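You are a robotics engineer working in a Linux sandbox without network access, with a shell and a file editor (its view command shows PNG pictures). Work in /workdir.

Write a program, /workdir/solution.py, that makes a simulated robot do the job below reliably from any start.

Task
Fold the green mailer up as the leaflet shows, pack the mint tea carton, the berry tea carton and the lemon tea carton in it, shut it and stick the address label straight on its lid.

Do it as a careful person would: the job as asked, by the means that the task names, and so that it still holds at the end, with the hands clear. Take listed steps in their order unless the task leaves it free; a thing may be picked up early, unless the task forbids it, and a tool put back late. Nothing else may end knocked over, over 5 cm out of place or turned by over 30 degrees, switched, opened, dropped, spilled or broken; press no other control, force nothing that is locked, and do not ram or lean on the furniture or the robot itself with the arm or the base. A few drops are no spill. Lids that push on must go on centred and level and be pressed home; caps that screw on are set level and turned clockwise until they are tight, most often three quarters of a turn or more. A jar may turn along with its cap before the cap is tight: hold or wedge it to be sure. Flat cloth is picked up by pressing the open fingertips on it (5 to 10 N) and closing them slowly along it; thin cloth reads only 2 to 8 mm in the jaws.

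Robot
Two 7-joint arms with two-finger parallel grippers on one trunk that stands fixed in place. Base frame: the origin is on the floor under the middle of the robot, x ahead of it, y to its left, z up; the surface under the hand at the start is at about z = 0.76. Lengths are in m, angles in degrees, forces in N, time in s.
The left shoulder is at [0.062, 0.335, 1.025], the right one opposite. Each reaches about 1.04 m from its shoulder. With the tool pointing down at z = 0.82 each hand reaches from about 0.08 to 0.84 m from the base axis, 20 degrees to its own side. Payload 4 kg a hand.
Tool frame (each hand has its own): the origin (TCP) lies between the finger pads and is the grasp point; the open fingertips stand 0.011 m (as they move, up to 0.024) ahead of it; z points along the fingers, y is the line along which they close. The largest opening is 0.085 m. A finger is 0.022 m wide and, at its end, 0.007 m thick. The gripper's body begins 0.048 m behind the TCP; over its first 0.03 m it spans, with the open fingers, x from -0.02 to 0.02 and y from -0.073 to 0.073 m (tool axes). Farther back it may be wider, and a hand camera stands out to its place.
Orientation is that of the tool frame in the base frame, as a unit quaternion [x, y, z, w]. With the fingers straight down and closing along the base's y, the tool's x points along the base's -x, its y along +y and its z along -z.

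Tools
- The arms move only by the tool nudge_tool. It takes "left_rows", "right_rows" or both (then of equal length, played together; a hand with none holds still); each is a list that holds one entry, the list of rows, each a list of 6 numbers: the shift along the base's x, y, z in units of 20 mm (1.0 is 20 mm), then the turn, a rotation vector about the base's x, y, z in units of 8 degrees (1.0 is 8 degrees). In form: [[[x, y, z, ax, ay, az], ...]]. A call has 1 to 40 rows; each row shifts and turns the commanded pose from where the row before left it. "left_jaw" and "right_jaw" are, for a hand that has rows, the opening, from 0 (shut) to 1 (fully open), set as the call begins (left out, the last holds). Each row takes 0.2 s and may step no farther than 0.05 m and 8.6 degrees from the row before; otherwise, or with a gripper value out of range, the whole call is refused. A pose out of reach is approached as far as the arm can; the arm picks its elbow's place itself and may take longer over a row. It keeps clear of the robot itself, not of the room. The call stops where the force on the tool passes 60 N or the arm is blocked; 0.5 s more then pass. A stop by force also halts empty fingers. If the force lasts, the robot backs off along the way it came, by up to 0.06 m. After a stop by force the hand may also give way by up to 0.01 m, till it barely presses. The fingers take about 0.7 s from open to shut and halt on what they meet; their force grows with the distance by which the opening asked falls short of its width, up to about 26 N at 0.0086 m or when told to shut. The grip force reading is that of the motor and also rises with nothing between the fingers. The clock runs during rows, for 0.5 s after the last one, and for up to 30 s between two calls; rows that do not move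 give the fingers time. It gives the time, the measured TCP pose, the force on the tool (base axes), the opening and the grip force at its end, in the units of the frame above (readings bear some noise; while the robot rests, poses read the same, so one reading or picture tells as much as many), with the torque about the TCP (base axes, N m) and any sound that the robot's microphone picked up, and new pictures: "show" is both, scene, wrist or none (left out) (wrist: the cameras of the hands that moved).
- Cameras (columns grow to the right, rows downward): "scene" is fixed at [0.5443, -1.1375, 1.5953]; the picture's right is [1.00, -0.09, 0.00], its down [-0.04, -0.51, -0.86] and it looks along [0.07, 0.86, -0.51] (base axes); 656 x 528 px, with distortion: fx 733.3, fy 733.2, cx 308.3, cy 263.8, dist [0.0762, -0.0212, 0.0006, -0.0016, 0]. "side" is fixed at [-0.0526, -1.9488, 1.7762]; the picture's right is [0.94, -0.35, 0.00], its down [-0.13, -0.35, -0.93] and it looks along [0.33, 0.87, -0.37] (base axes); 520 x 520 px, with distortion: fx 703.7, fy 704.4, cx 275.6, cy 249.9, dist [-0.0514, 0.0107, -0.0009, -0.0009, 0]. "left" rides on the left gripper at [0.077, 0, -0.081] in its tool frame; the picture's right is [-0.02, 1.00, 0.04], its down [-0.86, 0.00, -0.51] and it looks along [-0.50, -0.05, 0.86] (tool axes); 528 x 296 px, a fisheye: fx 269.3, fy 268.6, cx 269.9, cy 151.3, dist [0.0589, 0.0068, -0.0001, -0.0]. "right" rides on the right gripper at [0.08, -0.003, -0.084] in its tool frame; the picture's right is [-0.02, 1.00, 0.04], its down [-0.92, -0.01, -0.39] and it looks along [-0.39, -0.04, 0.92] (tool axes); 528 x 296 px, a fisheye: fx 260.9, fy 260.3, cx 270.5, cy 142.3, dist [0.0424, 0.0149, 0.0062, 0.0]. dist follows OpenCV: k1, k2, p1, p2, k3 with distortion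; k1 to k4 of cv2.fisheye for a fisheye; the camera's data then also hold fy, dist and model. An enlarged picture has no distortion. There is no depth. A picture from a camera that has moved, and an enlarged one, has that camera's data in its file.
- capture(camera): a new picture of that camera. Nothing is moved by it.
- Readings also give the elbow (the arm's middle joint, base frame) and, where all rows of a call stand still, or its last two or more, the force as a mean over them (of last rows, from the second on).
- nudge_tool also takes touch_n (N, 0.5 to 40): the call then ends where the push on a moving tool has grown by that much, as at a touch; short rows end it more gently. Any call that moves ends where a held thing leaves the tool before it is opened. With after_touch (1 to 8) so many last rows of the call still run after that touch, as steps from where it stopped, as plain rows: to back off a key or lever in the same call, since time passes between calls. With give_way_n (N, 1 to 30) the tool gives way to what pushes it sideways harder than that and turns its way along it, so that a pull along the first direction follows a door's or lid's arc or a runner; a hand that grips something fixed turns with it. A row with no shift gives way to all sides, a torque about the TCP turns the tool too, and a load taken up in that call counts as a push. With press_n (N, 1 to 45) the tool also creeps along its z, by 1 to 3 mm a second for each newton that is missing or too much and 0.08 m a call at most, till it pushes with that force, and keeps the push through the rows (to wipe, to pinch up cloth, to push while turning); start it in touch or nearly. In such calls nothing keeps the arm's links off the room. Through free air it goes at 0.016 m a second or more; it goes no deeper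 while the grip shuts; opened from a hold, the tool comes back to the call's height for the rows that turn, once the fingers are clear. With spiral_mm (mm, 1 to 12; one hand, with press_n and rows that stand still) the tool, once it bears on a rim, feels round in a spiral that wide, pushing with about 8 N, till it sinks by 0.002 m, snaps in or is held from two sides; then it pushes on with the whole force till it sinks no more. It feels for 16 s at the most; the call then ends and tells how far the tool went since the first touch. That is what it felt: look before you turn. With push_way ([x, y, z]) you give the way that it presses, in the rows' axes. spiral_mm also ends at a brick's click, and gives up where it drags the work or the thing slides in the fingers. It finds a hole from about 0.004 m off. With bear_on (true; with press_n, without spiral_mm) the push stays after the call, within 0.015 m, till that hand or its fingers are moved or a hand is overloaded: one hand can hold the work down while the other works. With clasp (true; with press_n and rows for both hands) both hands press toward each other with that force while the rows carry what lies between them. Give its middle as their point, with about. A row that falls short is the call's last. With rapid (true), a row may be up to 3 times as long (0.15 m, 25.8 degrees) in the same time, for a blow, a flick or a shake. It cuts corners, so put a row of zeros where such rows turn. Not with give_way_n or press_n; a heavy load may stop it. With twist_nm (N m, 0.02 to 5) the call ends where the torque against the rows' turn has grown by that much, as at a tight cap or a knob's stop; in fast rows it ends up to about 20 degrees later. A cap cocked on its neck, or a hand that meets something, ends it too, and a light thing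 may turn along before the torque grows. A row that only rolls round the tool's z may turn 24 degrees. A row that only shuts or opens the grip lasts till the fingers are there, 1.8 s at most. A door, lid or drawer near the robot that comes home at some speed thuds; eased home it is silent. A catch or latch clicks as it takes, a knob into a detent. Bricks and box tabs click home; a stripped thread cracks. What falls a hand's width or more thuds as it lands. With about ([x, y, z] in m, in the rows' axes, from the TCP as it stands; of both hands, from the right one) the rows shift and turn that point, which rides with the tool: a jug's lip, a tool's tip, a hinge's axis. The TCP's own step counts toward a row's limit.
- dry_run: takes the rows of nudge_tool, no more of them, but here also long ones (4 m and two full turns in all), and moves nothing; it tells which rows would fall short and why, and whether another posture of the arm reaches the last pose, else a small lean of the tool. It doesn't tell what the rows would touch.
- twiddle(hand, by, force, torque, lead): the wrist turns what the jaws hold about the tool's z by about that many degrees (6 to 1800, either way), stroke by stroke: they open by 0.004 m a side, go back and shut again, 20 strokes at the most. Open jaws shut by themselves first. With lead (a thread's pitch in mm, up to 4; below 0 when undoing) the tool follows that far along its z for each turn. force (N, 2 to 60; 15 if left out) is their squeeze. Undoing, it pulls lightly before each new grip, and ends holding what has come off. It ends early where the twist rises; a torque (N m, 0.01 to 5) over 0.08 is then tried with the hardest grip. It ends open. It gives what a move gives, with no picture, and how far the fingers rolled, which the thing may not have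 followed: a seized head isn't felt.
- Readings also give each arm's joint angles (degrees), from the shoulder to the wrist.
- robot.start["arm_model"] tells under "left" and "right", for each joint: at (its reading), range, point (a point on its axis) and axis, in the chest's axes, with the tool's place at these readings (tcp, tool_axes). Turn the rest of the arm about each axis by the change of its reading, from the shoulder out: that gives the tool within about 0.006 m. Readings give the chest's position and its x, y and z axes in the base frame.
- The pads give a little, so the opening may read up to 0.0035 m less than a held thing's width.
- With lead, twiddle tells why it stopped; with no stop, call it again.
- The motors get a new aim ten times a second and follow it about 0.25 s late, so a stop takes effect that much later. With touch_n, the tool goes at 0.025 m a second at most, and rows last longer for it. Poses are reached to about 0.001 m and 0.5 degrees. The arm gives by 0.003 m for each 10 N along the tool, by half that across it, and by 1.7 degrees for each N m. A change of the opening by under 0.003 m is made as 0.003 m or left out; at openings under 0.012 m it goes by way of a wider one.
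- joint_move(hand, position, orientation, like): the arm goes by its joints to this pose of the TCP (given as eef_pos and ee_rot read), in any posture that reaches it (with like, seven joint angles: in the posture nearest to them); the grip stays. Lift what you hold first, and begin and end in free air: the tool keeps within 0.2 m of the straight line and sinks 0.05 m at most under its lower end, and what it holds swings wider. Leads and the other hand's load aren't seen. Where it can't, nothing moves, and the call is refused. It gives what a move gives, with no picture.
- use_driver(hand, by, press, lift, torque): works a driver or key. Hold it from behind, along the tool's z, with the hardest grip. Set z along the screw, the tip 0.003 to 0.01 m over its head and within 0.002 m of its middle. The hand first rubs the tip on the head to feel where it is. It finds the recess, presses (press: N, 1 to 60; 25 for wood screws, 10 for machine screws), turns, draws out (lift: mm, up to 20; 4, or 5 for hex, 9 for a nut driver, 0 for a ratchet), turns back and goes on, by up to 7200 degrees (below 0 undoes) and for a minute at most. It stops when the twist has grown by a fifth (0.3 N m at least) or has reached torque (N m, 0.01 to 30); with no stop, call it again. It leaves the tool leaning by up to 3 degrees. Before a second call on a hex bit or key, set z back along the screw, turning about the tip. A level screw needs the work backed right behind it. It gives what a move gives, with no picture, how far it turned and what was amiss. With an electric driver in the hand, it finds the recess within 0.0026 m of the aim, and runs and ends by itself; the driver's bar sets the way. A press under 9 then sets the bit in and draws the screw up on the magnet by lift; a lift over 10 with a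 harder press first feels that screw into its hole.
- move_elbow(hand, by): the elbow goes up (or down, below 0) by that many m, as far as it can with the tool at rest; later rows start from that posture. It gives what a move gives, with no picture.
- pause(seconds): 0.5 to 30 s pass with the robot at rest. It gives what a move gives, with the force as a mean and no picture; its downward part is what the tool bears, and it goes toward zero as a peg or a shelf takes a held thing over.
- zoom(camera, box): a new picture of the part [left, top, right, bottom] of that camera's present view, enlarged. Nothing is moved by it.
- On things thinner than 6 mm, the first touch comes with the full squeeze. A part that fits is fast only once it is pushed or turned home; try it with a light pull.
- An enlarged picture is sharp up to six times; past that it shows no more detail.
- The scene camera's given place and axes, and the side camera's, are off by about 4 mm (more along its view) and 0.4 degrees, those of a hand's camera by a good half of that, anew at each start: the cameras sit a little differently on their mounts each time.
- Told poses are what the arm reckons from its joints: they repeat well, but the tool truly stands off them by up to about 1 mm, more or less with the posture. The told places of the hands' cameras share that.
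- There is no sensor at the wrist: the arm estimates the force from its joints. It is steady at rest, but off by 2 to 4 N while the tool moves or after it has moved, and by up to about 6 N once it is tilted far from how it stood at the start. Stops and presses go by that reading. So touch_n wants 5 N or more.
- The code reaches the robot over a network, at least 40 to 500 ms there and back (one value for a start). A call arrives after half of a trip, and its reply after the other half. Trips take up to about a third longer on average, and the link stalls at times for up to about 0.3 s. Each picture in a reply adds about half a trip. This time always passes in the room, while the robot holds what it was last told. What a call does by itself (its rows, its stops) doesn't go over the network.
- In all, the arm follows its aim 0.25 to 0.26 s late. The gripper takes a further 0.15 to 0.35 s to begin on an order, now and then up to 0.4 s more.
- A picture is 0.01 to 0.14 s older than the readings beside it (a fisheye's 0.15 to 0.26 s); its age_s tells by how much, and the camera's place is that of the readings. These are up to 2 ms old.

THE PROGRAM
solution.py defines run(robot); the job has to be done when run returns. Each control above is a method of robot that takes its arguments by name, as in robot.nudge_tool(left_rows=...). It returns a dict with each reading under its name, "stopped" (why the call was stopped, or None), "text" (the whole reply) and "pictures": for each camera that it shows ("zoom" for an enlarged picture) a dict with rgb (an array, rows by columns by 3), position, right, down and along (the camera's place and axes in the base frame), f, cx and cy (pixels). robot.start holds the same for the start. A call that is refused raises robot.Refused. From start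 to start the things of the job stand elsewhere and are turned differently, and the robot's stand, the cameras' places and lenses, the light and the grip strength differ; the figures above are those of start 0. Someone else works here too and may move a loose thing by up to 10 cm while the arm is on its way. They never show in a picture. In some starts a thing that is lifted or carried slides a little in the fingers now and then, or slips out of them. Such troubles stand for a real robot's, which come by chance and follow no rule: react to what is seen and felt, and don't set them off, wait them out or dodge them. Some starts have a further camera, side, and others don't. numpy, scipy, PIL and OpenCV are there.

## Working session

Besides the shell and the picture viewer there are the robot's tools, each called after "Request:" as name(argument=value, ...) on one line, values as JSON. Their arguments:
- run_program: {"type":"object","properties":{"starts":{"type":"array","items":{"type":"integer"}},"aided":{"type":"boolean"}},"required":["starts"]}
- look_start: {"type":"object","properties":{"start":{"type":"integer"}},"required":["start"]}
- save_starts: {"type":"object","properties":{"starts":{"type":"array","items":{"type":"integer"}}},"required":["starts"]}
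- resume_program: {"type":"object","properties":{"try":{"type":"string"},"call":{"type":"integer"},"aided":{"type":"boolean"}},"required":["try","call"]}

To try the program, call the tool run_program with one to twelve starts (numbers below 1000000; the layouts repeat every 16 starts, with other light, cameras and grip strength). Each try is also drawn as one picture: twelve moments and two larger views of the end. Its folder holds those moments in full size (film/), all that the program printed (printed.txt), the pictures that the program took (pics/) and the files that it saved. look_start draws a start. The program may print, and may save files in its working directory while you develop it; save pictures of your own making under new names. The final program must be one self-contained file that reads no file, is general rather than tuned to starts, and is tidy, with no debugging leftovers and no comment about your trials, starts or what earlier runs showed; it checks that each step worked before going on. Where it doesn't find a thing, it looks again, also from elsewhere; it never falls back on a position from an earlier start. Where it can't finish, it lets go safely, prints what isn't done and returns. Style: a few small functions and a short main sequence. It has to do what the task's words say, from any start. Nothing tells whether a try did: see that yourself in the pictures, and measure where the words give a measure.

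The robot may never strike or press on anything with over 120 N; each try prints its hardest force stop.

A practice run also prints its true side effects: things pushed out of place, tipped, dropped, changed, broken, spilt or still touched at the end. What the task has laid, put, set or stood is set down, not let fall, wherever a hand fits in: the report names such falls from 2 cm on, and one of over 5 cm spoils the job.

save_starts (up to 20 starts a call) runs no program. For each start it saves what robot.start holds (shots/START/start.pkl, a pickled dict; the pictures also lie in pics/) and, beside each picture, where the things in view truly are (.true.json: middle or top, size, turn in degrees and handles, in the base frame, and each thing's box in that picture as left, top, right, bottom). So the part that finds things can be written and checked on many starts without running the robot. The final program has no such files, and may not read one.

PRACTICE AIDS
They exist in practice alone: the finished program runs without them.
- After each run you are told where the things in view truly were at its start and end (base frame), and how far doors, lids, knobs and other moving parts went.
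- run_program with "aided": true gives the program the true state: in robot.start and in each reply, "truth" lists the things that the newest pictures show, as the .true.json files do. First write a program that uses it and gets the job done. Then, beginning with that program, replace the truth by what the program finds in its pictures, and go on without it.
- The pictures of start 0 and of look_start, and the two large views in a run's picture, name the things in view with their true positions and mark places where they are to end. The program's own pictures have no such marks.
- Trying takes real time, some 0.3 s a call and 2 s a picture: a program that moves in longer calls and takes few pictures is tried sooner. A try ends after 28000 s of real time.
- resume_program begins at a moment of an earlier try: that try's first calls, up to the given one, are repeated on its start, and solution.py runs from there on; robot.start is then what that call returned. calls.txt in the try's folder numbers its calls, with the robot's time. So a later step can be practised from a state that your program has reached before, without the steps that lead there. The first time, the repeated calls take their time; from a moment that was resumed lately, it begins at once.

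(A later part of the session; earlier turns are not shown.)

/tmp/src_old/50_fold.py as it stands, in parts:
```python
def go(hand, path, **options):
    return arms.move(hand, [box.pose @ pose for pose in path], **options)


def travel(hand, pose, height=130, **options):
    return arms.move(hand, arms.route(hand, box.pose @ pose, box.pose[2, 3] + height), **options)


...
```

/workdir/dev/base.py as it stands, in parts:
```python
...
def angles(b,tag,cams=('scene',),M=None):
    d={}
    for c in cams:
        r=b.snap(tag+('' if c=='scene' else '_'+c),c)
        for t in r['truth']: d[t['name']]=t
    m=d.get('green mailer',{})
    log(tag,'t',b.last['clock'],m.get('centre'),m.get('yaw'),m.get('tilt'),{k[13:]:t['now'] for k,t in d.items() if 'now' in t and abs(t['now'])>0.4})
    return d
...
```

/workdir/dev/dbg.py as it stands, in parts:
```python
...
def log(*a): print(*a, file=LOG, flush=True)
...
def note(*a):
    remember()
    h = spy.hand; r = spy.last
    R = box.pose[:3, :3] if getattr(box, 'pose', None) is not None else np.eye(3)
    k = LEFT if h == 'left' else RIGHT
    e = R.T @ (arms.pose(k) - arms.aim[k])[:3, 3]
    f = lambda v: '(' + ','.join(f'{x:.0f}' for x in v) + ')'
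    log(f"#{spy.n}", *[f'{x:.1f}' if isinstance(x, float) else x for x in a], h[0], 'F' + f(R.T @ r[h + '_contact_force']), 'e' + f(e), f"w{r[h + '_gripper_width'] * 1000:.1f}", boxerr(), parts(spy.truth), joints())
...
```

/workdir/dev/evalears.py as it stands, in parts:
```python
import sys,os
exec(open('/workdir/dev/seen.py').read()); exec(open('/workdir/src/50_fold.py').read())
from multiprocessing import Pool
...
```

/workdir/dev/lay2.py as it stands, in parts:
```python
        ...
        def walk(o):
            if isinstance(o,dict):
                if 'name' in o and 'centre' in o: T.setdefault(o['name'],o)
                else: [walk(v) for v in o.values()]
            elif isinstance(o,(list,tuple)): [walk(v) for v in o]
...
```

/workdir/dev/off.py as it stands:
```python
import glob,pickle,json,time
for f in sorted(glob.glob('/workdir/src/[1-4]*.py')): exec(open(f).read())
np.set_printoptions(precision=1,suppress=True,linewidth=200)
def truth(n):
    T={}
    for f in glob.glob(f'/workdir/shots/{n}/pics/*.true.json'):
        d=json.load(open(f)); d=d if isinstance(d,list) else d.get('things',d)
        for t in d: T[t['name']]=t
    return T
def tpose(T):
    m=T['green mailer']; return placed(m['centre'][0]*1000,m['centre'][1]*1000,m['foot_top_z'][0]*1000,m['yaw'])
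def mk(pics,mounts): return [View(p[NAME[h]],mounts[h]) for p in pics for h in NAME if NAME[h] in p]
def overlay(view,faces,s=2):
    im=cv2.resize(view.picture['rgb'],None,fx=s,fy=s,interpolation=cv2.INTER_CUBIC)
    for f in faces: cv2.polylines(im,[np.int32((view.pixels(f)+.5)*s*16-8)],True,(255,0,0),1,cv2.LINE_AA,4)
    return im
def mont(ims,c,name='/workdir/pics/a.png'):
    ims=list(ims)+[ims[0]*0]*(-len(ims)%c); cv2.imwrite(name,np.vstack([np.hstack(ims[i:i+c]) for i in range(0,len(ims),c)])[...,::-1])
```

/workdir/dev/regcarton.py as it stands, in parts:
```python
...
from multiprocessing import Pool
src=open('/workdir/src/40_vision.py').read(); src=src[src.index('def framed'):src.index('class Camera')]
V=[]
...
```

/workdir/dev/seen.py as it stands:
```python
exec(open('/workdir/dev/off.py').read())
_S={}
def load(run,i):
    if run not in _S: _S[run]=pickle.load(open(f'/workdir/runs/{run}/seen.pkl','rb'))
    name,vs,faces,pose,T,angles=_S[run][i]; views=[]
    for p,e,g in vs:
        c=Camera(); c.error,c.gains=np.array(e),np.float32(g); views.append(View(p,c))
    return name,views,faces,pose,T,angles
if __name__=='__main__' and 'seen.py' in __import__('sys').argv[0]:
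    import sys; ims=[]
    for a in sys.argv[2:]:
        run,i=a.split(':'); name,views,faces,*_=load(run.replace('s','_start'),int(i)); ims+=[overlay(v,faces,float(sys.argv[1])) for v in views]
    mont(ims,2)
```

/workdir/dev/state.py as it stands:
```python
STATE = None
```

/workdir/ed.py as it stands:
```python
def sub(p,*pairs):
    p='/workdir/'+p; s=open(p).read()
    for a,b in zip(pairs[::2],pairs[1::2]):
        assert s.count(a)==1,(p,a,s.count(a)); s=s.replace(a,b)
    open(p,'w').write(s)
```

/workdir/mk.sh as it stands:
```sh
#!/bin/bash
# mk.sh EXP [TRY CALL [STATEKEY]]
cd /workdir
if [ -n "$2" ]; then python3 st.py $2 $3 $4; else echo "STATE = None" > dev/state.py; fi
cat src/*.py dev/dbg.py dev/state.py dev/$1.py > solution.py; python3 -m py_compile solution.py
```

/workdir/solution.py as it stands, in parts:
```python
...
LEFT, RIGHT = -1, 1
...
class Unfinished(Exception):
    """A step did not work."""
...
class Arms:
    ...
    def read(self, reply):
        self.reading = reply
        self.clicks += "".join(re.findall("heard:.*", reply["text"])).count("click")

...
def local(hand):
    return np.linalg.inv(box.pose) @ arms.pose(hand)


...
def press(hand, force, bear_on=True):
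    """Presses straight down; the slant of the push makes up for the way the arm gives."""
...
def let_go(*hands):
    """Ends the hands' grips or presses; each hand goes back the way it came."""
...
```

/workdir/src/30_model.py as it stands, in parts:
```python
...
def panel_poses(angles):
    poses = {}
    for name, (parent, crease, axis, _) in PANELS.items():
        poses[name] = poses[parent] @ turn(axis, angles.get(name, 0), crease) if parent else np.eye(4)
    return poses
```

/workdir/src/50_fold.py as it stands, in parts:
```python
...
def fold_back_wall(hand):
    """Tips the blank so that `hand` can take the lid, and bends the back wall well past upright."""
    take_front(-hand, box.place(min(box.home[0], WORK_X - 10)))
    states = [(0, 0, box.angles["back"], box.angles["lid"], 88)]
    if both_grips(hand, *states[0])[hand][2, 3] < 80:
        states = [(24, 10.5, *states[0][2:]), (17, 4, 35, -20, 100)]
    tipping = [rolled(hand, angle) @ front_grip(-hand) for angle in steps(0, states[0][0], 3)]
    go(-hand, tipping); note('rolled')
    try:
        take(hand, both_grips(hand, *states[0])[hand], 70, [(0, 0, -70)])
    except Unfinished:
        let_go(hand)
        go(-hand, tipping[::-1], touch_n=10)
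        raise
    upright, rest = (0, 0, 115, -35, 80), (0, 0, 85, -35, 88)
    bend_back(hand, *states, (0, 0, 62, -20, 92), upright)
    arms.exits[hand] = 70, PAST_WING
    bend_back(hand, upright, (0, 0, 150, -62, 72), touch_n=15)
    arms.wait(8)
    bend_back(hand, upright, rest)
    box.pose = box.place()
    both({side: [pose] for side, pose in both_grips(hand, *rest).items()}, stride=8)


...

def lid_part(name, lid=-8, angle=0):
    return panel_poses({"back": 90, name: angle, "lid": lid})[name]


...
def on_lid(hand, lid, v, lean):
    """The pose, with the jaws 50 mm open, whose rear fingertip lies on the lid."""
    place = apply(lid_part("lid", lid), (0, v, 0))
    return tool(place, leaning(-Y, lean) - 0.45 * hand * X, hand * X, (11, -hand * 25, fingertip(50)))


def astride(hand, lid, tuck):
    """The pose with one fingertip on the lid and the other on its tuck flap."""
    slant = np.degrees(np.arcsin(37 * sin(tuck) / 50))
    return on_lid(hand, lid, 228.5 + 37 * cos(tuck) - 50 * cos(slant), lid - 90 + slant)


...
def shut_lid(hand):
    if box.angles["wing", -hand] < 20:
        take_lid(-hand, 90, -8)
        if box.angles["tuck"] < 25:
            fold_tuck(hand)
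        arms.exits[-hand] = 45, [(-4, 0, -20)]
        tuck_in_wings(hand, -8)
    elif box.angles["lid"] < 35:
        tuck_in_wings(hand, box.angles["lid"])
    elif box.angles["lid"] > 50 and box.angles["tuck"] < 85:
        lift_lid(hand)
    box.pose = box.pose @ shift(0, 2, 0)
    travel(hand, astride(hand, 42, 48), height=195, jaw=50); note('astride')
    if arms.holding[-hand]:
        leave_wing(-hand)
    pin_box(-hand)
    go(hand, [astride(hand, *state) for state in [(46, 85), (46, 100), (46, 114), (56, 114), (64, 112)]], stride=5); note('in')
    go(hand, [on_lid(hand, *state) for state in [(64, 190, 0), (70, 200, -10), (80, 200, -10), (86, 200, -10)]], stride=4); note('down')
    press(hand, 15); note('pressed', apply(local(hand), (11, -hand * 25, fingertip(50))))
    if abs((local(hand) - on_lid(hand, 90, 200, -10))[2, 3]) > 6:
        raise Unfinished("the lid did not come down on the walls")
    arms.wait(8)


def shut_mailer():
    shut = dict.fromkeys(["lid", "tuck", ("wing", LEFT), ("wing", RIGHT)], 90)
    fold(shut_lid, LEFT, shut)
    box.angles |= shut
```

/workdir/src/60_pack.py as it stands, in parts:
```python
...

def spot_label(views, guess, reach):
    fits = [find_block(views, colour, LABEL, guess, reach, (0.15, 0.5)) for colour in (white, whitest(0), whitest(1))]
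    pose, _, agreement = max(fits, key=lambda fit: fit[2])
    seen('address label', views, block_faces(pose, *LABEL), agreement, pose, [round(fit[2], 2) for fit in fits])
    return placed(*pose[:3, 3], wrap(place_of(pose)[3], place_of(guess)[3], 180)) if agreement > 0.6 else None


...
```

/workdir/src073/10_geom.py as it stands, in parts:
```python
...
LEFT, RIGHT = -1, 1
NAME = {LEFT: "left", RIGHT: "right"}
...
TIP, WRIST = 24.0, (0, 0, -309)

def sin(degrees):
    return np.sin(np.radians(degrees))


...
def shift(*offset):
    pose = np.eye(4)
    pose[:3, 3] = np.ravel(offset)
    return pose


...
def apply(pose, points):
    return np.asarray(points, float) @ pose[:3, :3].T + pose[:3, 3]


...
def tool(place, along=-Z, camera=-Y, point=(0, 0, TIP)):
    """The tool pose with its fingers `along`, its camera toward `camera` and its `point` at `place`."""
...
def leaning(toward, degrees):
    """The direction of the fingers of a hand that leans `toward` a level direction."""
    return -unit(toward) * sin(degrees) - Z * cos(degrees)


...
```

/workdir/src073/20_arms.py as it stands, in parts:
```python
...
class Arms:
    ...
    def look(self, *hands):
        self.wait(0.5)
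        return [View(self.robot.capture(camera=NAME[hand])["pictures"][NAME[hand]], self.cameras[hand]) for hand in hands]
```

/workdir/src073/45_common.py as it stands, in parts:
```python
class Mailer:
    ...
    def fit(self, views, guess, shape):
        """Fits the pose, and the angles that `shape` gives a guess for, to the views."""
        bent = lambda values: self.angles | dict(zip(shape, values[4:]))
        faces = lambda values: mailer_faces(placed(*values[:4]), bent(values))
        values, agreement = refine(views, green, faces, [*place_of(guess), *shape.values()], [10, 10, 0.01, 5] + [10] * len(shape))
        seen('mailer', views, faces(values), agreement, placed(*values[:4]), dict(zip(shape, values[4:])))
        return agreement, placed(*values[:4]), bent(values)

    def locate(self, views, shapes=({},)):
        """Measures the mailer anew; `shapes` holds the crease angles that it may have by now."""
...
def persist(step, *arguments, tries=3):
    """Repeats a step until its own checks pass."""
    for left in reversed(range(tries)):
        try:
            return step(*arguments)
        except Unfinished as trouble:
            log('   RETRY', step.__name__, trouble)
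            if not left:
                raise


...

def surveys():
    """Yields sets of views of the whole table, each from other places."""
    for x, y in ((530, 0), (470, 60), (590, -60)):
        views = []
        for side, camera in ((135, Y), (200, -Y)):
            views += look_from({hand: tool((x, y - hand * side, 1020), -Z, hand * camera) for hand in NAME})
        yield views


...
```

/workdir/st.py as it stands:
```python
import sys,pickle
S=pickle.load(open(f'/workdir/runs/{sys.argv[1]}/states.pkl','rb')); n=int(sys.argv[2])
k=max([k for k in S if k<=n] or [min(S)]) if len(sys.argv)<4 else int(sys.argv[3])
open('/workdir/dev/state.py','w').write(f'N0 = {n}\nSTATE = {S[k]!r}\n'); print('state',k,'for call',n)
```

```bash
cd /workdir; grep -n "astride(hand, \*state)\|on_lid(hand, \*state)" src064/50_fold.py; cat > dev/x23.py <<'EOF'
def tip():
    t = spy.truth; g = lambda k: t['green mailer ' + k]['now'] if 'green mailer ' + k in t else np.nan
    p = apply(panel_poses({'back': 91, 'lid': g('lid'), 'tuck': g('tuck flap')})['tuck'], (0, 290, 1.5)) if np.isfinite(g('lid') + g('tuck flap')) else np.zeros(3)
    return p[1:]
def watch():
    for c in ('scene', 'left', 'right'):
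        spy.capture(camera=c)
        if all('green mailer ' + k in spy.truth for k in ('lid', 'tuck flap', 'front wall')): break
def main():
    hand = LEFT; watch(); note('start', tip())
    for state in [(46, 85), (46, 100), (46, 114), (50, 114), (53, 114), (56, 114), (58, 114), (60, 113)]:
        go(hand, [astride(hand, *state)], stride=5, loaded=True); note(str(state), tip())
    for state in [(60, 190, 0), (64, 190, 0), (70, 200, -10), (80, 200, -10)]:
        go(hand, [on_lid(hand, *state)], stride=4, loaded=True); note(str(state), tip())
EOF
./mk.sh x23 064_start10008 325; sed -n 322,327p runs/064_start10008/calls.txt
```

```text
304:    go(hand, [astride(hand, *state) for state in [(46, 85), (46, 100), (46, 114), (56, 114), (60, 112), (60, 104)]], stride=5); note('in')
305:    go(hand, [on_lid(hand, *state) for state in [(64, 190, 0), (70, 200, -10), (80, 200, -10), (86, 200, -10)]], stride=4); note('down')
state 325 for call 325
322 799.7 s nudge_tool
323 803.9 s nudge_tool
324 804.9 s nudge_tool
325 807.0 s nudge_tool
326 811.5 s nudge_tool
327 814.5 s nudge_tool
```

```bash
cd /workdir && sed -i 's/(58, 114), (60, 113)\]/(58, 113), (60, 112), (60, 104)]/; s/\[(60, 190, 0), (64/[(64/' dev/x23.py && ./mk.sh x23 064_start10008 325 && tail -5 solution.py
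```

```text
state 325 for call 325
    hand = LEFT; watch(); note('start', tip())
    for state in [(46, 85), (46, 100), (46, 114), (50, 114), (53, 114), (56, 114), (58, 113), (60, 112), (60, 104)]:
        go(hand, [astride(hand, *state)], stride=5, loaded=True); note(str(state), tip())
    for state in [(64, 190, 0), (70, 200, -10), (80, 200, -10)]:
        go(hand, [on_lid(hand, *state)], stride=4, loaded=True); note(str(state), tip())
```

Request:
resume_program(try="064_start10008", call=325, aided=true)

```text
start 10008: the program ran to its end; ended at 820 s after 16 calls; force stops 0; side effects: parcel lid is still touched; parcel right side is still touched; parcel right roll is still touched; picture: runs/074_start10008/film.png
truly, at the start (base frame, m): green mailer middle [0.482, 0.087, 0.763], turned -123.0 degrees; mint tea carton middle [0.355, 0.358, 0.779], turned 136.0 degrees; green mailer inside top [0.485, 0.085, 0.764], turned -123.0 degrees; berry tea carton middle [0.413, 0.391, 0.779], turned 123.0 degrees; lemon tea carton middle [0.5, 0.377, 0.779], turned 114.0 degrees; address label middle [0.445, -0.289, 0.837], turned -76.0 degrees; tea carton board middle [0.429, 0.377, 0.766], turned -75.0 degrees; water jug middle [0.613, 0.638, 0.866], turned 112.0 degrees; green mailer right back ear middle [0.496, -0.051, 0.763], turned to 0.0 degrees (shut 90.0, open 0.0); green mailer right wall top middle [0.396, -0.048, 0.763], turned to 0.0 degrees (shut 90.0, open 0.0); green mailer right outer wall middle [0.416, -0.016, 0.763], turned to -0.0 degrees (shut 90.0, open 0.0); green mailer left front ear middle [0.467, 0.225, 0.763], turned to -0.0 degrees (shut 90.0, open 0.0); green mailer right inner wall middle [0.376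, -0.079, 0.763], turned to 0.0 degrees (shut 90.0, open 0.0); green mailer right lid wing middle [0.574, -0.093, 0.763], turned to 0.0 degrees (shut 90.0, open 0.0); green mailer left inner wall middle [0.588, 0.253, 0.763], turned to 0.0 degrees (shut 90.0, open 0.0); label feeder middle [0.491, -0.277, 0.799], turned -76.0 degrees
truly, at the end (base frame, m): green mailer middle [0.576, 0.002, 0.763], turned -91.0 degrees; mint tea carton middle [0.588, -0.001, 0.773], turned -1.0 degrees; green mailer inside top [0.58, 0.002, 0.764], turned -91.0 degrees; berry tea carton middle [0.588, -0.001, 0.792], turned -1.0 degrees; lemon tea carton middle [0.585, -0.001, 0.81], turned -1.0 degrees; address label middle [0.445, -0.289, 0.837], turned -76.0 degrees; green mailer right wall top middle [0.574, -0.084, 0.831], turned to 83.1 degrees (shut 90.0, open 0.0); green mailer right lid wing middle [0.571, -0.076, 0.817], turned to 88.9 degrees (shut 90.0, open 0.0); green mailer lid middle [0.577, 0.002, 0.841], turned to 77.5 degrees (shut 90.0, open 0.0); green mailer tuck flap middle [0.508, 0.003, 0.827], turned to 65.7 degrees (shut 90.0, open 0.0); green mailer right outer wall middle [0.574, -0.087, 0.797], turned to 89.6 degrees (shut 90.0, open 0.0); green mailer right inner wall middle [0.574, -0.08, 0.798], turned to 96.3 degrees (shut 90.0, open 0.0); green mailer right back ear middle [0.603, -0.084, 0.795], turned to 89.5 degrees (shut 90.0, open 0.0); green mailer right front ear middle [0.544, -0.083, 0.796], turned to 89.5 degrees (shut 90.0, open 0.0); green mailer front wall middle [0.521, 0.003, 0.797], turned to 89.4 degrees (shut 90.0, open 0.0); green mailer left lid wing middle [0.574, 0.079, 0.817], turned to 88.9 degrees (shut 90.0, open 0.0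)
truly, parts that move: green mailer right back ear turns from 90 (shut) to 0 (open) degrees: 0 at the start, -6.5 to 151.9 on the way, 89.5 at the end; green mailer right wall top turns from 90 (shut) to 0 (open) degrees: 0 at the start, 0 to 98.1 on the way, 83.1 at the end; green mailer right outer wall turns from 90 (shut) to 0 (open) degrees: -0 at the start, -0 to 90 on the way, 89.6 at the end; green mailer left front ear turns from 90 (shut) to 0 (open) degrees: -0 at the start, -13.1 to 150.5 on the way, 89.5 at the end; green mailer right inner wall turns from 90 (shut) to 0 (open) degrees: 0 at the start, 0 to 107.5 on the way, 96.3 at the end; green mailer right lid wing turns from 90 (shut) to 0 (open) degrees: 0 at the start, -0.9 to 91.4 on the way, 88.9 at the end; green mailer left inner wall turns from 90 (shut) to 0 (open) degrees: 0 at the start, 0 to 107.8 on the way, 95.8 at the end; green mailer left outer wall turns from 90 (shut) to 0 (open) degrees: -0 at the start, -0 to 90.3 on the way, 89.6 at the end
```

```bash
cd /workdir && cut -c1-150 runs/074_start10008/log.txt
```

```text
#328 start [-79.  150.7] r F(-1,2,28) e(0,0,0) w0.0 box(-2,-1,2,-1,t0) B=91 Lw=88 lid=40 Rw=88 tuck=47 
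#329 (46, 85) [-71.2 104.6] l F(3,-1,4) e(1,-1,1) w50.4 box(-2,-1,2,-1,t0) F=90 Lw=88 lid=44 Rw=88 tuck=83 
#330 (46, 100) [-58.8  92.6] l F(1,-3,4) e(1,-2,1) w50.4 box(-2,-1,2,-1,t0) F=90 Lw=88 lid=44 Rw=88 tuck=99 
#331 (46, 114) [-44.5  85.2] l F(2,-3,4) e(0,-2,0) w50.4 box(-2,-1,2,-1,t0) F=90 Lw=88 lid=44 Rw=88 tuck=113 
#332 (50, 114) [-44.1  80.8] l F(2,-1,4) e(-0,-1,1) w50.9 box(-2,-1,2,-1,t0) F=90 Lw=88 lid=46 Rw=88 tuck=114 
#333 (53, 114) [-43.6  77.1] l F(2,-1,5) e(-0,-0,1) w50.9 box(-2,-1,2,-1,t0) F=90 Lw=88 lid=48 Rw=88 tuck=115 
#334 (56, 114) [-42.8  73. ] l F(2,-1,6) e(-0,0,1) w50.9 box(-2,-1,2,-1,t0) F=90 Lw=88 lid=50 Rw=88 tuck=116 
#335 (58, 113) [-43.2  69.9] l F(2,2,4) e(-0,-0,1) w51.2 box(-2,-1,2,-1,t0) F=90 Lw=88 lid=52 Rw=88 tuck=116 
#336 (60, 112) [-43.4  66.8] l F(2,1,5) e(-0,1,1) w51.2 box(-2,-1,2,-1,t0) F=90 Lw=88 lid=54 Rw=88 tuck=116 
#337 (60, 104) [-50.9  67.9] l F(3,3,4) e(-1,1,0) w51.2 box(-2,-1,2,-1,t0) F=90 Lw=88 lid=54 Rw=88 tuck=108 
#338 (64, 190, 0) [-76.4  71.2] l F(-1,3,4) e(-1,1,0) w50.9 box(-2,-1,2,-1,t0) F=89 Lw=88 lid=59 Rw=88 tuck=82 
#339 (70, 200, -10) [-90.   67.4] l F(1,4,4) e(-1,1,1) w50.4 box(-2,-1,2,-1,t0) F=89 Lw=89 lid=66 Rw=89 tuck=66 
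#340 (80, 200, -10) [-86.8  39. ] l F(-0,1,4) e(-0,0,0) w49.9 box(-2,-1,2,-1,t0) F=89 Lw=89 lid=78 Rw=89 tuck=66 
RESULT mint  [ 3. 12. 22. 90.] t0 berry [ 3. 12. 40. 90.] t0 lemon [ 3.  9. 58. 90.] t0 addre [ 293. -126.   76.   15.] t0 B=91 F=89 Lw=89 lid=78 Rw=8
```

```bash
cd /workdir; python3 - <<'EOF'
from ed import sub
sub('src/50_fold.py','[(46, 85), (46, 100), (46, 114), (56, 114), (64, 112)]','[(46, 85), (46, 100), (46, 115), (56, 115), (61, 113), (65, 104)]',
'''    go(hand, [on_lid(hand, *state) for state in [(64, 190, 0), (70, 200, -10), (80, 200, -10), (86, 200, -10)]], stride=4); note('down')
''','''    if go(hand, [on_lid(hand, *state) for state in [(65, 190, 0), (70, 200, -10), (80, 200, -10), (86, 200, -10)]], stride=4, touch_n=12):
        raise Unfinished("the tuck flap came down on something")
    note('down')
''')
EOF
python3 - <<'EOF'
s=open('/workdir/dev/x23.py').read()
s=s[:s.index('def main')]+'''def main():
    hand = LEFT; watch(); note('start', tip())
    for states in [[(46, 85), (46, 100), (46, 115), (56, 115)], [(61, 113)], [(65, 104)]]:
        go(hand, [astride(hand, *state) for state in states], stride=5, loaded=True); note(str(states[-1]), tip())
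    for states in [[(65, 190, 0)], [(70, 200, -10), (80, 200, -10), (86, 200, -10)]]:
        r = go(hand, [on_lid(hand, *state) for state in states], stride=4, touch_n=12); note(str(states[-1]), r, tip())
    press(hand, 15); note('pressed', (local(hand) - on_lid(hand, 90, 200, -10))[2, 3])
    let_go(LEFT, RIGHT)
'''
open('/workdir/dev/x23.py','w').write(s)
EOF
./mk.sh x23 064_start10008 325 && grep -n "65, 104" solution.py | cut -c1-100
```

```text
state 325 for call 325
1070:    go(hand, [astride(hand, *state) for state in [(46, 85), (46, 100), (46, 115), (56, 115), (6
1453:    for states in [[(46, 85), (46, 100), (46, 115), (56, 115)], [(61, 113)], [(65, 104)]]:
```

Request:
resume_program(try="064_start10008", call=325, aided=true)

```text
start 10008: the program ran to its end; ended at 824 s after 12 calls; force stops 0; side effects: none; picture: runs/075_start10008/film.png
truly, at the start (base frame, m): green mailer middle [0.482, 0.087, 0.763], turned -123.0 degrees; mint tea carton middle [0.355, 0.358, 0.779], turned 136.0 degrees; green mailer inside top [0.485, 0.085, 0.764], turned -123.0 degrees; berry tea carton middle [0.413, 0.391, 0.779], turned 123.0 degrees; lemon tea carton middle [0.5, 0.377, 0.779], turned 114.0 degrees; address label middle [0.445, -0.289, 0.837], turned -76.0 degrees; tea carton board middle [0.429, 0.377, 0.766], turned -75.0 degrees; water jug middle [0.613, 0.638, 0.866], turned 112.0 degrees; green mailer right back ear middle [0.496, -0.051, 0.763], turned to 0.0 degrees (shut 90.0, open 0.0); green mailer right wall top middle [0.396, -0.048, 0.763], turned to 0.0 degrees (shut 90.0, open 0.0); green mailer right outer wall middle [0.416, -0.016, 0.763], turned to -0.0 degrees (shut 90.0, open 0.0); green mailer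 left front ear middle [0.467, 0.225, 0.763], turned to -0.0 degrees (shut 90.0, open 0.0); green mailer right inner wall middle [0.376, -0.079, 0.763], turned to 0.0 degrees (shut 90.0, open 0.0); green mailer right lid wing middle [0.574, -0.093, 0.763], turned to 0.0 degrees (shut 90.0, open 0.0); green mailer left inner wall middle [0.588, 0.253, 0.763], turned to 0.0 degrees (shut 90.0, open 0.0); label feeder middle [0.491, -0.277, 0.799], turned -76.0 degrees
truly, at the end (base frame, m): green mailer middle [0.576, 0.002, 0.763], turned -91.0 degrees; mint tea carton middle [0.588, -0.001, 0.773], turned -1.0 degrees; lemon tea carton middle [0.585, -0.001, 0.81], turned -1.0 degrees; address label middle [0.445, -0.289, 0.837], turned -76.0 degrees; green mailer right wall top middle [0.574, -0.084, 0.831], turned to 84.2 degrees (shut 90.0, open 0.0); green mailer lid middle [0.576, 0.002, 0.829], turned to 91.4 degrees (shut 90.0, open 0.0); green mailer front wall middle [0.521, 0.003, 0.797], turned to 89.3 degrees (shut 90.0, open 0.0); green mailer tuck flap middle [0.524, 0.003, 0.796], turned to 88.2 degrees (shut 90.0, open 0.0); green mailer right lid wing middle [0.576, -0.076, 0.803], turned to 88.1 degrees (shut 90.0, open 0.0); green mailer right outer wall middle [0.574, -0.087, 0.797], turned to 89.7 degrees (shut 90.0, open 0.0); green mailer left wall top middle [0.578, 0.087, 0.831], turned to 83.5 degrees (shut 90.0, open 0.0); green mailer left lid wing middle [0.579, 0.079, 0.804], turned to 89.1 degrees (shut 90.0, open 0.0); green mailer back wall middle [0.629, 0.0, 0.797], turned to 91.1 degrees (shut 90.0, open 0.0); green mailer left front ear middle [0.547, 0.087, 0.796], turned to 89.5 degrees (shut 90.0, open 0.0); green mailer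 left inner wall middle [0.578, 0.083, 0.798], turned to 95.8 degrees (shut 90.0, open 0.0); green mailer left outer wall middle [0.578, 0.09, 0.797], turned to 89.6 degrees (shut 90.0, open 0.0)
truly, parts that move: green mailer right back ear turns from 90 (shut) to 0 (open) degrees: 0 at the start, 0 to 0 on the way, 0 at the end; green mailer right wall top turns from 90 (shut) to 0 (open) degrees: 0 at the start, 0 to 84.2 on the way, 84.2 at the end; green mailer right outer wall turns from 90 (shut) to 0 (open) degrees: -0 at the start, -0 to 89.7 on the way, 89.7 at the end; green mailer left front ear turns from 90 (shut) to 0 (open) degrees: -0 at the start, -0 to 89.5 on the way, 89.5 at the end; green mailer right inner wall turns from 90 (shut) to 0 (open) degrees: 0 at the start, 0 to 0 on the way, 0 at the end; green mailer right lid wing turns from 90 (shut) to 0 (open) degrees: 0 at the start, 0 to 88.7 on the way, 88.1 at the end; green mailer left inner wall turns from 90 (shut) to 0 (open) degrees: 0 at the start, 0 to 95.8 on the way, 95.8 at the end; green mailer tuck flap turns from 90 (shut) to 0 (open) degrees: 47.2 at the start, 47.2 to 116.6 on the way, 88.2 at the end
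```

```bash
cd /workdir && cut -c1-150 runs/075_start10008/log.txt; sed -n '/see lemon/,/grasped/p' runs/073_start20008/log.txt | cut -c1-150 | head -14; grep -A12 "tuck l F" runs/073_start20008/log.txt | cut -c1-120 | tail -9; grep "pinned\|see mailer" runs/073_start20008/log.txt | tail -7 | cut -c1-120
```

```text
#326 start [-79.  150.7] r F(-1,2,28) e(0,0,0) w0.0 box(-2,-1,2,-1,t0) B=91 F=90 Lw=88 lid=40 Rw=88 tuck=47 
#327 (56, 115) [-42.2  72.9] l F(3,1,5) e(-0,-0,1) w50.9 box(-2,-1,2,-1,t0) B=91 F=90 Lw=88 lid=50 Rw=88 tuck=117 
#328 (61, 113) [-42.8  65.2] l F(1,1,5) e(-0,1,1) w51.2 box(-2,-1,2,-1,t0) B=91 F=90 Lw=88 lid=55 Rw=88 tuck=116 
#329 (65, 104) [-49.6  59.3] l F(2,3,5) e(-0,1,0) w51.2 box(-2,-1,2,-1,t0) B=91 F=90 Lw=88 lid=59 Rw=88 tuck=109 
#330 (65, 190, 0) False [-51.9  58.9] l F(1,4,3) e(-1,1,1) w50.4 box(-2,-1,2,-1,t0) B=91 F=89 Lw=88 lid=60 Rw=88 tuck=107 
#331 (86, 200, -10) False [-51.2  13.3] l F(-0,2,5) e(1,-2,-1) w49.9 box(-2,-1,2,-1,t0) B=91 F=89 Lw=89 lid=85 Rw=89 tuck=94 
#332 pressed -4.8 l F(2,4,14) e(0,0,0) w50.9 box(-2,-1,2,-1,t0) B=91 F=89 Lw=89 lid=91 Rw=88 tuck=88 
RESULT mint  [ 3. 12. 22. 90.] t0  lemon [ 3.  9. 58. 90.] t0 addre [ 293. -126.   76.   15.] t0 B=91 F=89 Lw=89 lid=91 Rw=88 tuck=88
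#272 [28] see lemon t q=0.88 [-322.8  -17.3   24.9   24.5]  [70.  39.8]
#275 [29] see lemon t q=0.85 [-325.6  -16.9   23.2   24.3]  [67.  36.7]
#277 down -2.6 l F(1,1,-1) e(0,0,0) w54.0   
#279 grasped 45.6 0.9 l F(3,-1,1) e(1,-0,1) w40.3   
#286 [30] see lemon t q=0.92 [-334.2  -47.3   24.7   23.4]  [70.  37.8]
#289 [31] see lemon t q=0.79 [-336.1  -48.2   23.2   22.7]  [66.9 36.6]
#291 down 15.0 l F(-2,-1,0) e(0,0,0) w53.3   
#293 grasped 45.5 18.8 l F(-1,1,-0) e(-0,0,0) w44.3   
#306 [33] see lemon t q=0.81 [  2.    8.3  53.4 -90.1]  [66.9 40.8]
#312 [34] see mailer q=0.84 [516.5  54.  762.  -89.6]  lid=-29 | 
#315 taken r F(-1,1,-1) e(0,0,0) w2.9   
#316 lid r F(-1,1,-2) e(-0,-0,1) w2.9   
#318 tuck l F(1,4,0) e(0,1,2) w0.0   
#320 free l F(1,1,-1) e(-0,-1,-2) w0.0   
#330 elbows r F(-2,1,-1) e(-1,-1,-0) w2.9   
#331 wings r F(2,-0,0) e(1,1,-0) w2.9   
#332 wings r F(4,0,-1) e(-0,-0,-1) w3.2   
#333 wings r F(6,0,-1) e(2,0,1) w3.2    lj7=-168 rj7=-169
#335 free l F(-0,-3,-3) e(1,-1,0) w18.0    lj4=139 lj7=-175 rj7=-168
#337 astride l F(1,2,-1) e(-0,1,-0) w50.0    rj7=-168
#339 free r F(-3,0,-1) e(-0,0,-0) w18.0    rj4=138 rj7=-175
#342 pinned [84.4 12.3 69.1] r F(-0,3,29) e(0,0,0) w0.0   
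#343 in l F(1,2,1) e(1,2,1) w51.1   
#312 [34] see mailer q=0.84 [516.5  54.  762.  -89.6]  lid=-29 | 
#342 pinned [84.4 12.3 69.1] r F(-0,3,29) e(0,0,0) w0.0   
#355 [35] see mailer q=0.77 [563.   6. 762. -90.]  tuck=90 Lw=90 Rw=90 lid=87 | 
#355 [36] see mailer q=0.57 [563.    6.1 762.  -90. ]  tuck=68 Lw=69 Rw=69 lid=83 | 
#355 [37] see mailer q=0.51 [563.   6. 762. -90.]  tuck=45 Lw=48 Rw=48 lid=14 | 
#375 [42] see mailer q=0.89 [562.1  10.2 762.  -90. ]   | 
#420 [44] see mailer q=0.77 [563.1   5.8 762.  -90. ]   | 
```

```bash
cd /workdir && python3 - <<'EOF'
from ed import sub
sub('src/50_fold.py','if abs((local(hand) - on_lid(hand, 90, 200, -10))[2, 3]) > 6:','if (local(hand) - on_lid(hand, 90, 200, -10))[2, 3] > 5:',
'elif box.angles["lid"] > 50 and box.angles["tuck"] < 85:','elif 50 < box.angles["lid"] < 82 and box.angles["tuck"] < 75:')
EOF
cat > dev/x24.py <<'EOF'
_pin = pin_box
def pin_box(hand):
    shape = {"lid": 42, "tuck": 47, ("wing", LEFT): 89, ("wing", RIGHT): 89}
    views = arms.look(LEFT, RIGHT); spy.capture(camera='scene')
    for v in (views[:1], views[1:], views): box.fit(v, box.pose @ shift(3, -4, 0), shape)
    travel(hand, shift(hand * 10, 0, 45) @ tool((hand * 83.5, 15, 76), leaning(hand * X, 20), hand * X, (-11, 0, TIP)), height=110, jaw=0)
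    views = arms.look(LEFT, RIGHT); spy.capture(camera='scene')
    for v in (views[1:], views): box.fit(v, box.pose @ shift(3, -4, 0), shape)
    _pin(hand)
def main():
    shut_mailer()
EOF
./mk.sh x24 064_start10013 308
```

```text
state 308 for call 308
```

Request:
resume_program(try="064_start10013", call=308, aided=true)

```text
start 10013: the program ran to its end; ended at 889 s after 54 calls; force stops 0; side effects: none; picture: runs/076_start10013/film.png
truly, at the start (base frame, m): green mailer middle [0.501, 0.053, 0.753], turned -137.0 degrees; mint tea carton middle [0.571, 0.385, 0.768], turned -148.0 degrees; green mailer inside top [0.503, 0.05, 0.754], turned -137.0 degrees; berry tea carton middle [0.478, 0.403, 0.768], turned -99.0 degrees; lemon tea carton middle [0.404, 0.407, 0.768], turned -129.0 degrees; address label middle [0.494, -0.385, 0.827], turned -51.0 degrees; tea carton board middle [0.486, 0.392, 0.756], turned -95.0 degrees; water jug middle [0.647, 0.623, 0.856], turned 173.0 degrees; kettle lid middle [0.862, 0.52, 0.966], turned to -0.0 degrees (shut 0.0, open 82.0); milk jug middle [0.799, 0.324, 0.801], turned -123.0 degrees; kettle middle [0.834, 0.523, 0.865], turned 174.0 degrees; green mailer right outer wall middle [0.411, -0.03, 0.753], turned to -0.0 degrees (shut 90.0, open 0.0); green mailer right wall top middle [0.383, -0.055, 0.753], turned to 0.0 degrees (shut 90.0, open 0.0); green mailer left front ear middle [0.522, 0.191, 0.753], turned to -0.0 degrees (shut 90.0, open 0.0); green mailer right front ear middle [0.362, 0.043, 0.753], turned to -0.0 degrees (shut 90.0, open 0.0); green mailer left inner wall middle [0.645, 0.186, 0.753], turned to 0.0 degrees (shut 90.0, open 0.0)
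truly, at the end (base frame, m): lemon tea carton middle [0.571, -0.003, 0.797], turned 179.0 degrees; address label middle [0.494, -0.385, 0.827], turned -51.0 degrees; green mailer left wall top middle [0.58, 0.084, 0.821], turned to 82.9 degrees (shut 90.0, open 0.0); green mailer right wall top middle [0.578, -0.086, 0.821], turned to 84.4 degrees (shut 90.0, open 0.0); green mailer left lid wing middle [0.581, 0.076, 0.794], turned to 89.1 degrees (shut 90.0, open 0.0); green mailer right lid wing middle [0.58, -0.079, 0.793], turned to 88.1 degrees (shut 90.0, open 0.0); green mailer left outer wall middle [0.58, 0.087, 0.787], turned to 89.6 degrees (shut 90.0, open 0.0); green mailer right outer wall middle [0.578, -0.09, 0.787], turned to 89.7 degrees (shut 90.0, open 0.0); green mailer left inner wall middle [0.58, 0.08, 0.788], turned to 96.4 degrees (shut 90.0, open 0.0); green mailer right inner wall middle [0.578, -0.083, 0.788], turned to 96.0 degrees (shut 90.0, open 0.0); green mailer lid middle [0.579, -0.001, 0.819], turned to 91.4 degrees (shut 90.0, open 0.0); label feeder middle [0.532, -0.355, 0.789], turned -51.0 degrees; green mailer front wall middle [0.525, -0.001, 0.787], turned to 89.3 degrees (shut 90.0, open 0.0); green mailer tuck flap middle [0.528, -0.001, 0.786], turned to 88.2 degrees (shut 90.0, open 0.0); green mailer back wall middle [0.632, -0.002, 0.787], turned to 91.1 degrees (shut 90.0, open 0.0); tea carton board middle [0.486, 0.392, 0.756], turned -95.0 degrees
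truly, parts that move: kettle lid turns from 0 (shut) to 82 (open) degrees: -0 at the start, -0 to -0 on the way, -0 at the end; green mailer right outer wall turns from 90 (shut) to 0 (open) degrees: -0 at the start, -0 to 89.7 on the way, 89.7 at the end; green mailer right wall top turns from 90 (shut) to 0 (open) degrees: 0 at the start, 0 to 84.4 on the way, 84.4 at the end; green mailer left front ear turns from 90 (shut) to 0 (open) degrees: -0 at the start, -0 to 89.5 on the way, 89.5 at the end; green mailer right front ear turns from 90 (shut) to 0 (open) degrees: -0 at the start, -0 to 89.5 on the way, 89.5 at the end; green mailer left inner wall turns from 90 (shut) to 0 (open) degrees: 0 at the start, 0 to 96.4 on the way, 96.4 at the end; green mailer right lid wing turns from 90 (shut) to 0 (open) degrees: -0.5 at the start, -0.5 to 92.7 on the way, 88.1 at the end; green mailer left lid wing turns from 90 (shut) to 0 (open) degrees: 1.1 at the start, -1.6 to 89.4 on the way, 89.1 at the end
```

```bash
cd /workdir && cut -c1-150 runs/076_start10013/log.txt | sed -n '/elbows/,$p'; python3 dev/seen.py 0.8 076s10013:2 076s10013:3
```

```text
#326 elbows r F(-0,-3,-1) e(-0,0,-0) w2.9 box(0,1,2,0,t0) lid=-9 tuck=45 
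#327 wings r F(-1,0,-2) e(0,0,-0) w3.2 box(2,2,3,1,t1) Lw=89 lid=-3 Rw=92 tuck=45 
#328 wings r F(-1,-0,-1) e(0,0,-1) w3.2 box(3,1,3,2,t1) Lw=89 Rw=93 tuck=45 
#329 wings r F(-2,-2,-1) e(1,-1,1) w3.2 box(3,2,3,1,t1) Lw=89 Rw=92 tuck=45  lj7=-175 rj7=-171
#331 free l F(3,-0,1) e(-0,-1,0) w18.0 box(2,5,3,0,t1) F=90 Lw=88 lid=45 Rw=91 tuck=45  lj4=138 lj7=-175 rj7=-171
#333 astride l F(-1,0,-0) e(0,1,-0) w50.0 box(2,3,3,0,t1) F=90 Lw=88 lid=45 Rw=91 tuck=45  rj7=-171
#335 free r F(-1,-0,-1) e(-0,0,-1) w18.0 box(1,3,2,0,t0) F=90 Lw=88 lid=41 Rw=88 tuck=46  rj4=138 rj7=-175
#339 [0] see mailer q=0.97 [579.5  -1.5 750.9 -90.4] err [ 0.5 -0.5 -0.1 -0.4] tilt 0 lid=42 tuck=45 Lw=89 Rw=89 | B=91 F=90 Lw=88 lid=41 Rw=88 tuck=4
#339 [1] see mailer q=0.75 [575.5  -0.4 750.9 -90.9] err [-0.6 -4.5 -0.1 -0.9] tilt 0 lid=41 tuck=47 Lw=89 Rw=89 | B=91 F=90 Lw=88 lid=41 Rw=88 tuck=4
#339 [2] see mailer q=0.60 [579.5  -0.8 750.9 -90.4] err [-0.2 -0.5 -0.1 -0.4] tilt 0 lid=42 tuck=45 Lw=82 Rw=89 | B=91 F=90 Lw=88 lid=41 Rw=88 tuck=4
#344 [3] see mailer q=0.79 [579.2  -1.7 750.9 -90.5] err [ 0.7 -0.8 -0.1 -0.5] tilt 0 lid=41 tuck=45 Lw=89 Rw=89 | B=91 F=90 Lw=88 lid=41 Rw=88 tuck=4
#344 [4] see mailer q=0.85 [579.4  -1.7 750.9 -90.6] err [ 0.7 -0.6 -0.1 -0.6] tilt 0 lid=41 tuck=46 Lw=89 Rw=89 | B=91 F=90 Lw=88 lid=41 Rw=88 tuck=4
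#347 pinned [82.8 14.  72.5] r F(-2,3,29) e(0,0,0) w0.0 box(1,2,2,0,t0) B=91 F=90 Lw=88 lid=41 Rw=88 tuck=46 
#348 in l F(2,2,2) e(-1,3,2) w50.8 box(1,2,2,0,t0) B=91 F=89 Lw=89 lid=61 Rw=89 tuck=106 
#349 down l F(-1,1,1) e(1,-2,-1) w50.4 box(1,2,2,0,t0) B=91 F=89 Lw=89 lid=87 Rw=89 tuck=93 
#350 pressed [  0.3 -26.4  66.7] l F(3,2,13) e(0,0,0) w51.5 box(1,2,2,0,t0) B=91 F=89 Lw=89 lid=91 Rw=88 tuck=88 
#361 [5] see mailer q=0.96 [578.5  -1.7 750.9 -90.7] err [ 0.7 -0.5 -0.1 -0.7] tilt 0 tuck=90 Lw=90 Rw=90 lid=90 | F=89 Lw=89 lid=91 Rw=88 tuck=88
#361 [6] see mailer q=0.82 [578.9  -1.7 750.9 -90.8] err [ 0.7 -0.1 -0.1 -0.8] tilt 0 tuck=66 Lw=65 Rw=64 lid=85 | F=89 Lw=89 lid=91 Rw=88 tuck=88
#361 [7] see mailer q=0.65 [578.4  -1.7 750.9 -90.8] err [ 0.7 -0.6 -0.1 -0.8] tilt 0 tuck=45 Lw=48 Rw=48 lid=19 | F=89 Lw=89 lid=91 Rw=88 tuck=88
RESULT mint  [  2.  -3.  21. -90.] t0 berry [  2.  -4.  38. -90.] t0 lemon [  2.  -8.  55. -91.] t0 addre [384. -85.  76.  39.] t0 B=91 F=89 Lw=89 lid
```

View /workdir/pics/a.png

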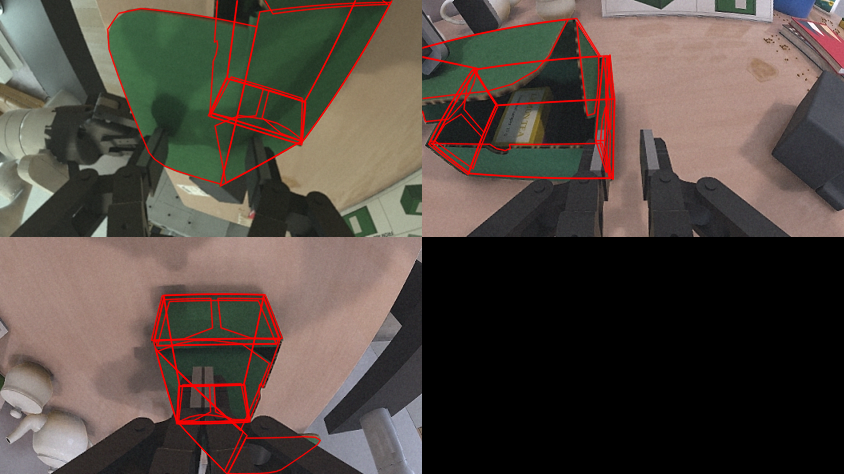

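```bash
cd /workdir; python3 - <<'EOF'
from ed import sub
sub('src/50_fold.py','''def pin_box(hand):
    pose = tool((hand * 83.5, 15, 76), leaning(hand * X, 20), hand * X, (-11, 0, TIP))
    travel(hand, shift(hand * 10, 0, 15) @ pose, height=110, jaw=0)
    go(hand, [pose])
''','''def pin_box(hand):
    """Looks where the half shut mailer stands, and holds it down by a side wall."""
    pose = tool((hand * 83.5, 15, 76), leaning(hand * X, 20), hand * X, (-11, 0, TIP))
    travel(hand, shift(hand * 10, 0, 45) @ pose, height=110, jaw=0)
    box.locate(arms.look(*NAME), [{"lid": 42, "tuck": 47, ("wing", LEFT): 89, ("wing", RIGHT): 89}, {}])
    go(hand, [shift(hand * 10, 0, 15) @ pose, pose])
''','''    box.pose = box.pose @ shift(0, 2, 0)
''','')
sub('src/45_common.py','''        except Unfinished as trouble:
            log('   RETRY', step.__name__, trouble)
''','''        except Unfinished:
            log('   RETRY', step.__name__, sys.exc_info()[1])
''')
s=open('src/10_geom.py').read()
open('src/10_geom.py','w').write('''"""Folds the green mailer, packs the three tea cartons in it, shuts it and sticks the address label on its lid.

Lengths are in mm, angles in degrees, and poses are 4 x 4 matrices. The mailer's frame lies on the table under the middle
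of its base, with u to the right and v from the front wall to the back wall. LEFT and RIGHT stand for a hand or a side.
"""
'''+s)
def head(f, title, before=None):
    s=open(f).read()
    if before: assert s.count(before)==1; s=s.replace(before, f'# {title}\n\n'+before)
    else: assert s.startswith('\n\n'); s=f'\n\n# {title}\n\n'+s[2:]
    open(f,'w').write(s)
head('src/10_geom.py','Geometry','def sin(')
head('src/20_arms.py','Moving the arms')
head('src/30_model.py','The shapes of the things')
head('src/40_vision.py','Seeing')
head('src/45_common.py','Handling the mailer')
head('src/45_common.py','Laying the flat mailer square','def surveys(')
head('src/50_fold.py','Folding')
head('src/50_fold.py','Shutting','def lid_part(')
head('src/60_pack.py','Packing')
head('src/60_pack.py','Labelling','def spot_label(')
head('src/70_main.py','The job')
EOF
python3 strip.py /tmp/final.py && python3 - <<'EOF'
import ast,re
s=open('/tmp/final.py').read(); t=ast.parse(s)
names=[n.name for n in ast.walk(t) if isinstance(n,(ast.FunctionDef,ast.ClassDef))]+[x.id for n in t.body if isinstance(n,ast.Assign) for x in ast.walk(n.targets[0]) if isinstance(x,ast.Name)]
print('unused',[n for n in names if len(re.findall(r'\b'+n+r'\b',s))<2])
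for f in ast.walk(t):
    if isinstance(f,ast.FunctionDef):
        st={x.id for x in ast.walk(f) if isinstance(x,ast.Name) and isinstance(x.ctx,ast.Store)}|{a.arg for a in f.args.args}; ld={x.id for x in ast.walk(f) if isinstance(x,ast.Name) and isinstance(x.ctx,ast.Load)}
        if st-ld-{'_','self'}: print(f.name,st-ld-{'_'})
import builtins
ld={x.id for x in ast.walk(t) if isinstance(x,ast.Name) and isinstance(x.ctx,ast.Load)}; st={x.id for x in ast.walk(t) if isinstance(x,ast.Name) and isinstance(x.ctx,ast.Store)}|{x.arg for x in ast.walk(t) if isinstance(x,ast.arg)}|set(names)|set(dir(builtins))
print('undefined',ld-st, 'longest',max(map(len,s.split('\n'))), sum(len(l)>140 for l in s.split('\n')))
EOF
```

```text
1339 lines
unused []
run {'arms', 'box'}
undefined {'re', 'cv2', 'Rotation', 'contextlib', 'np'} longest 144 3
```

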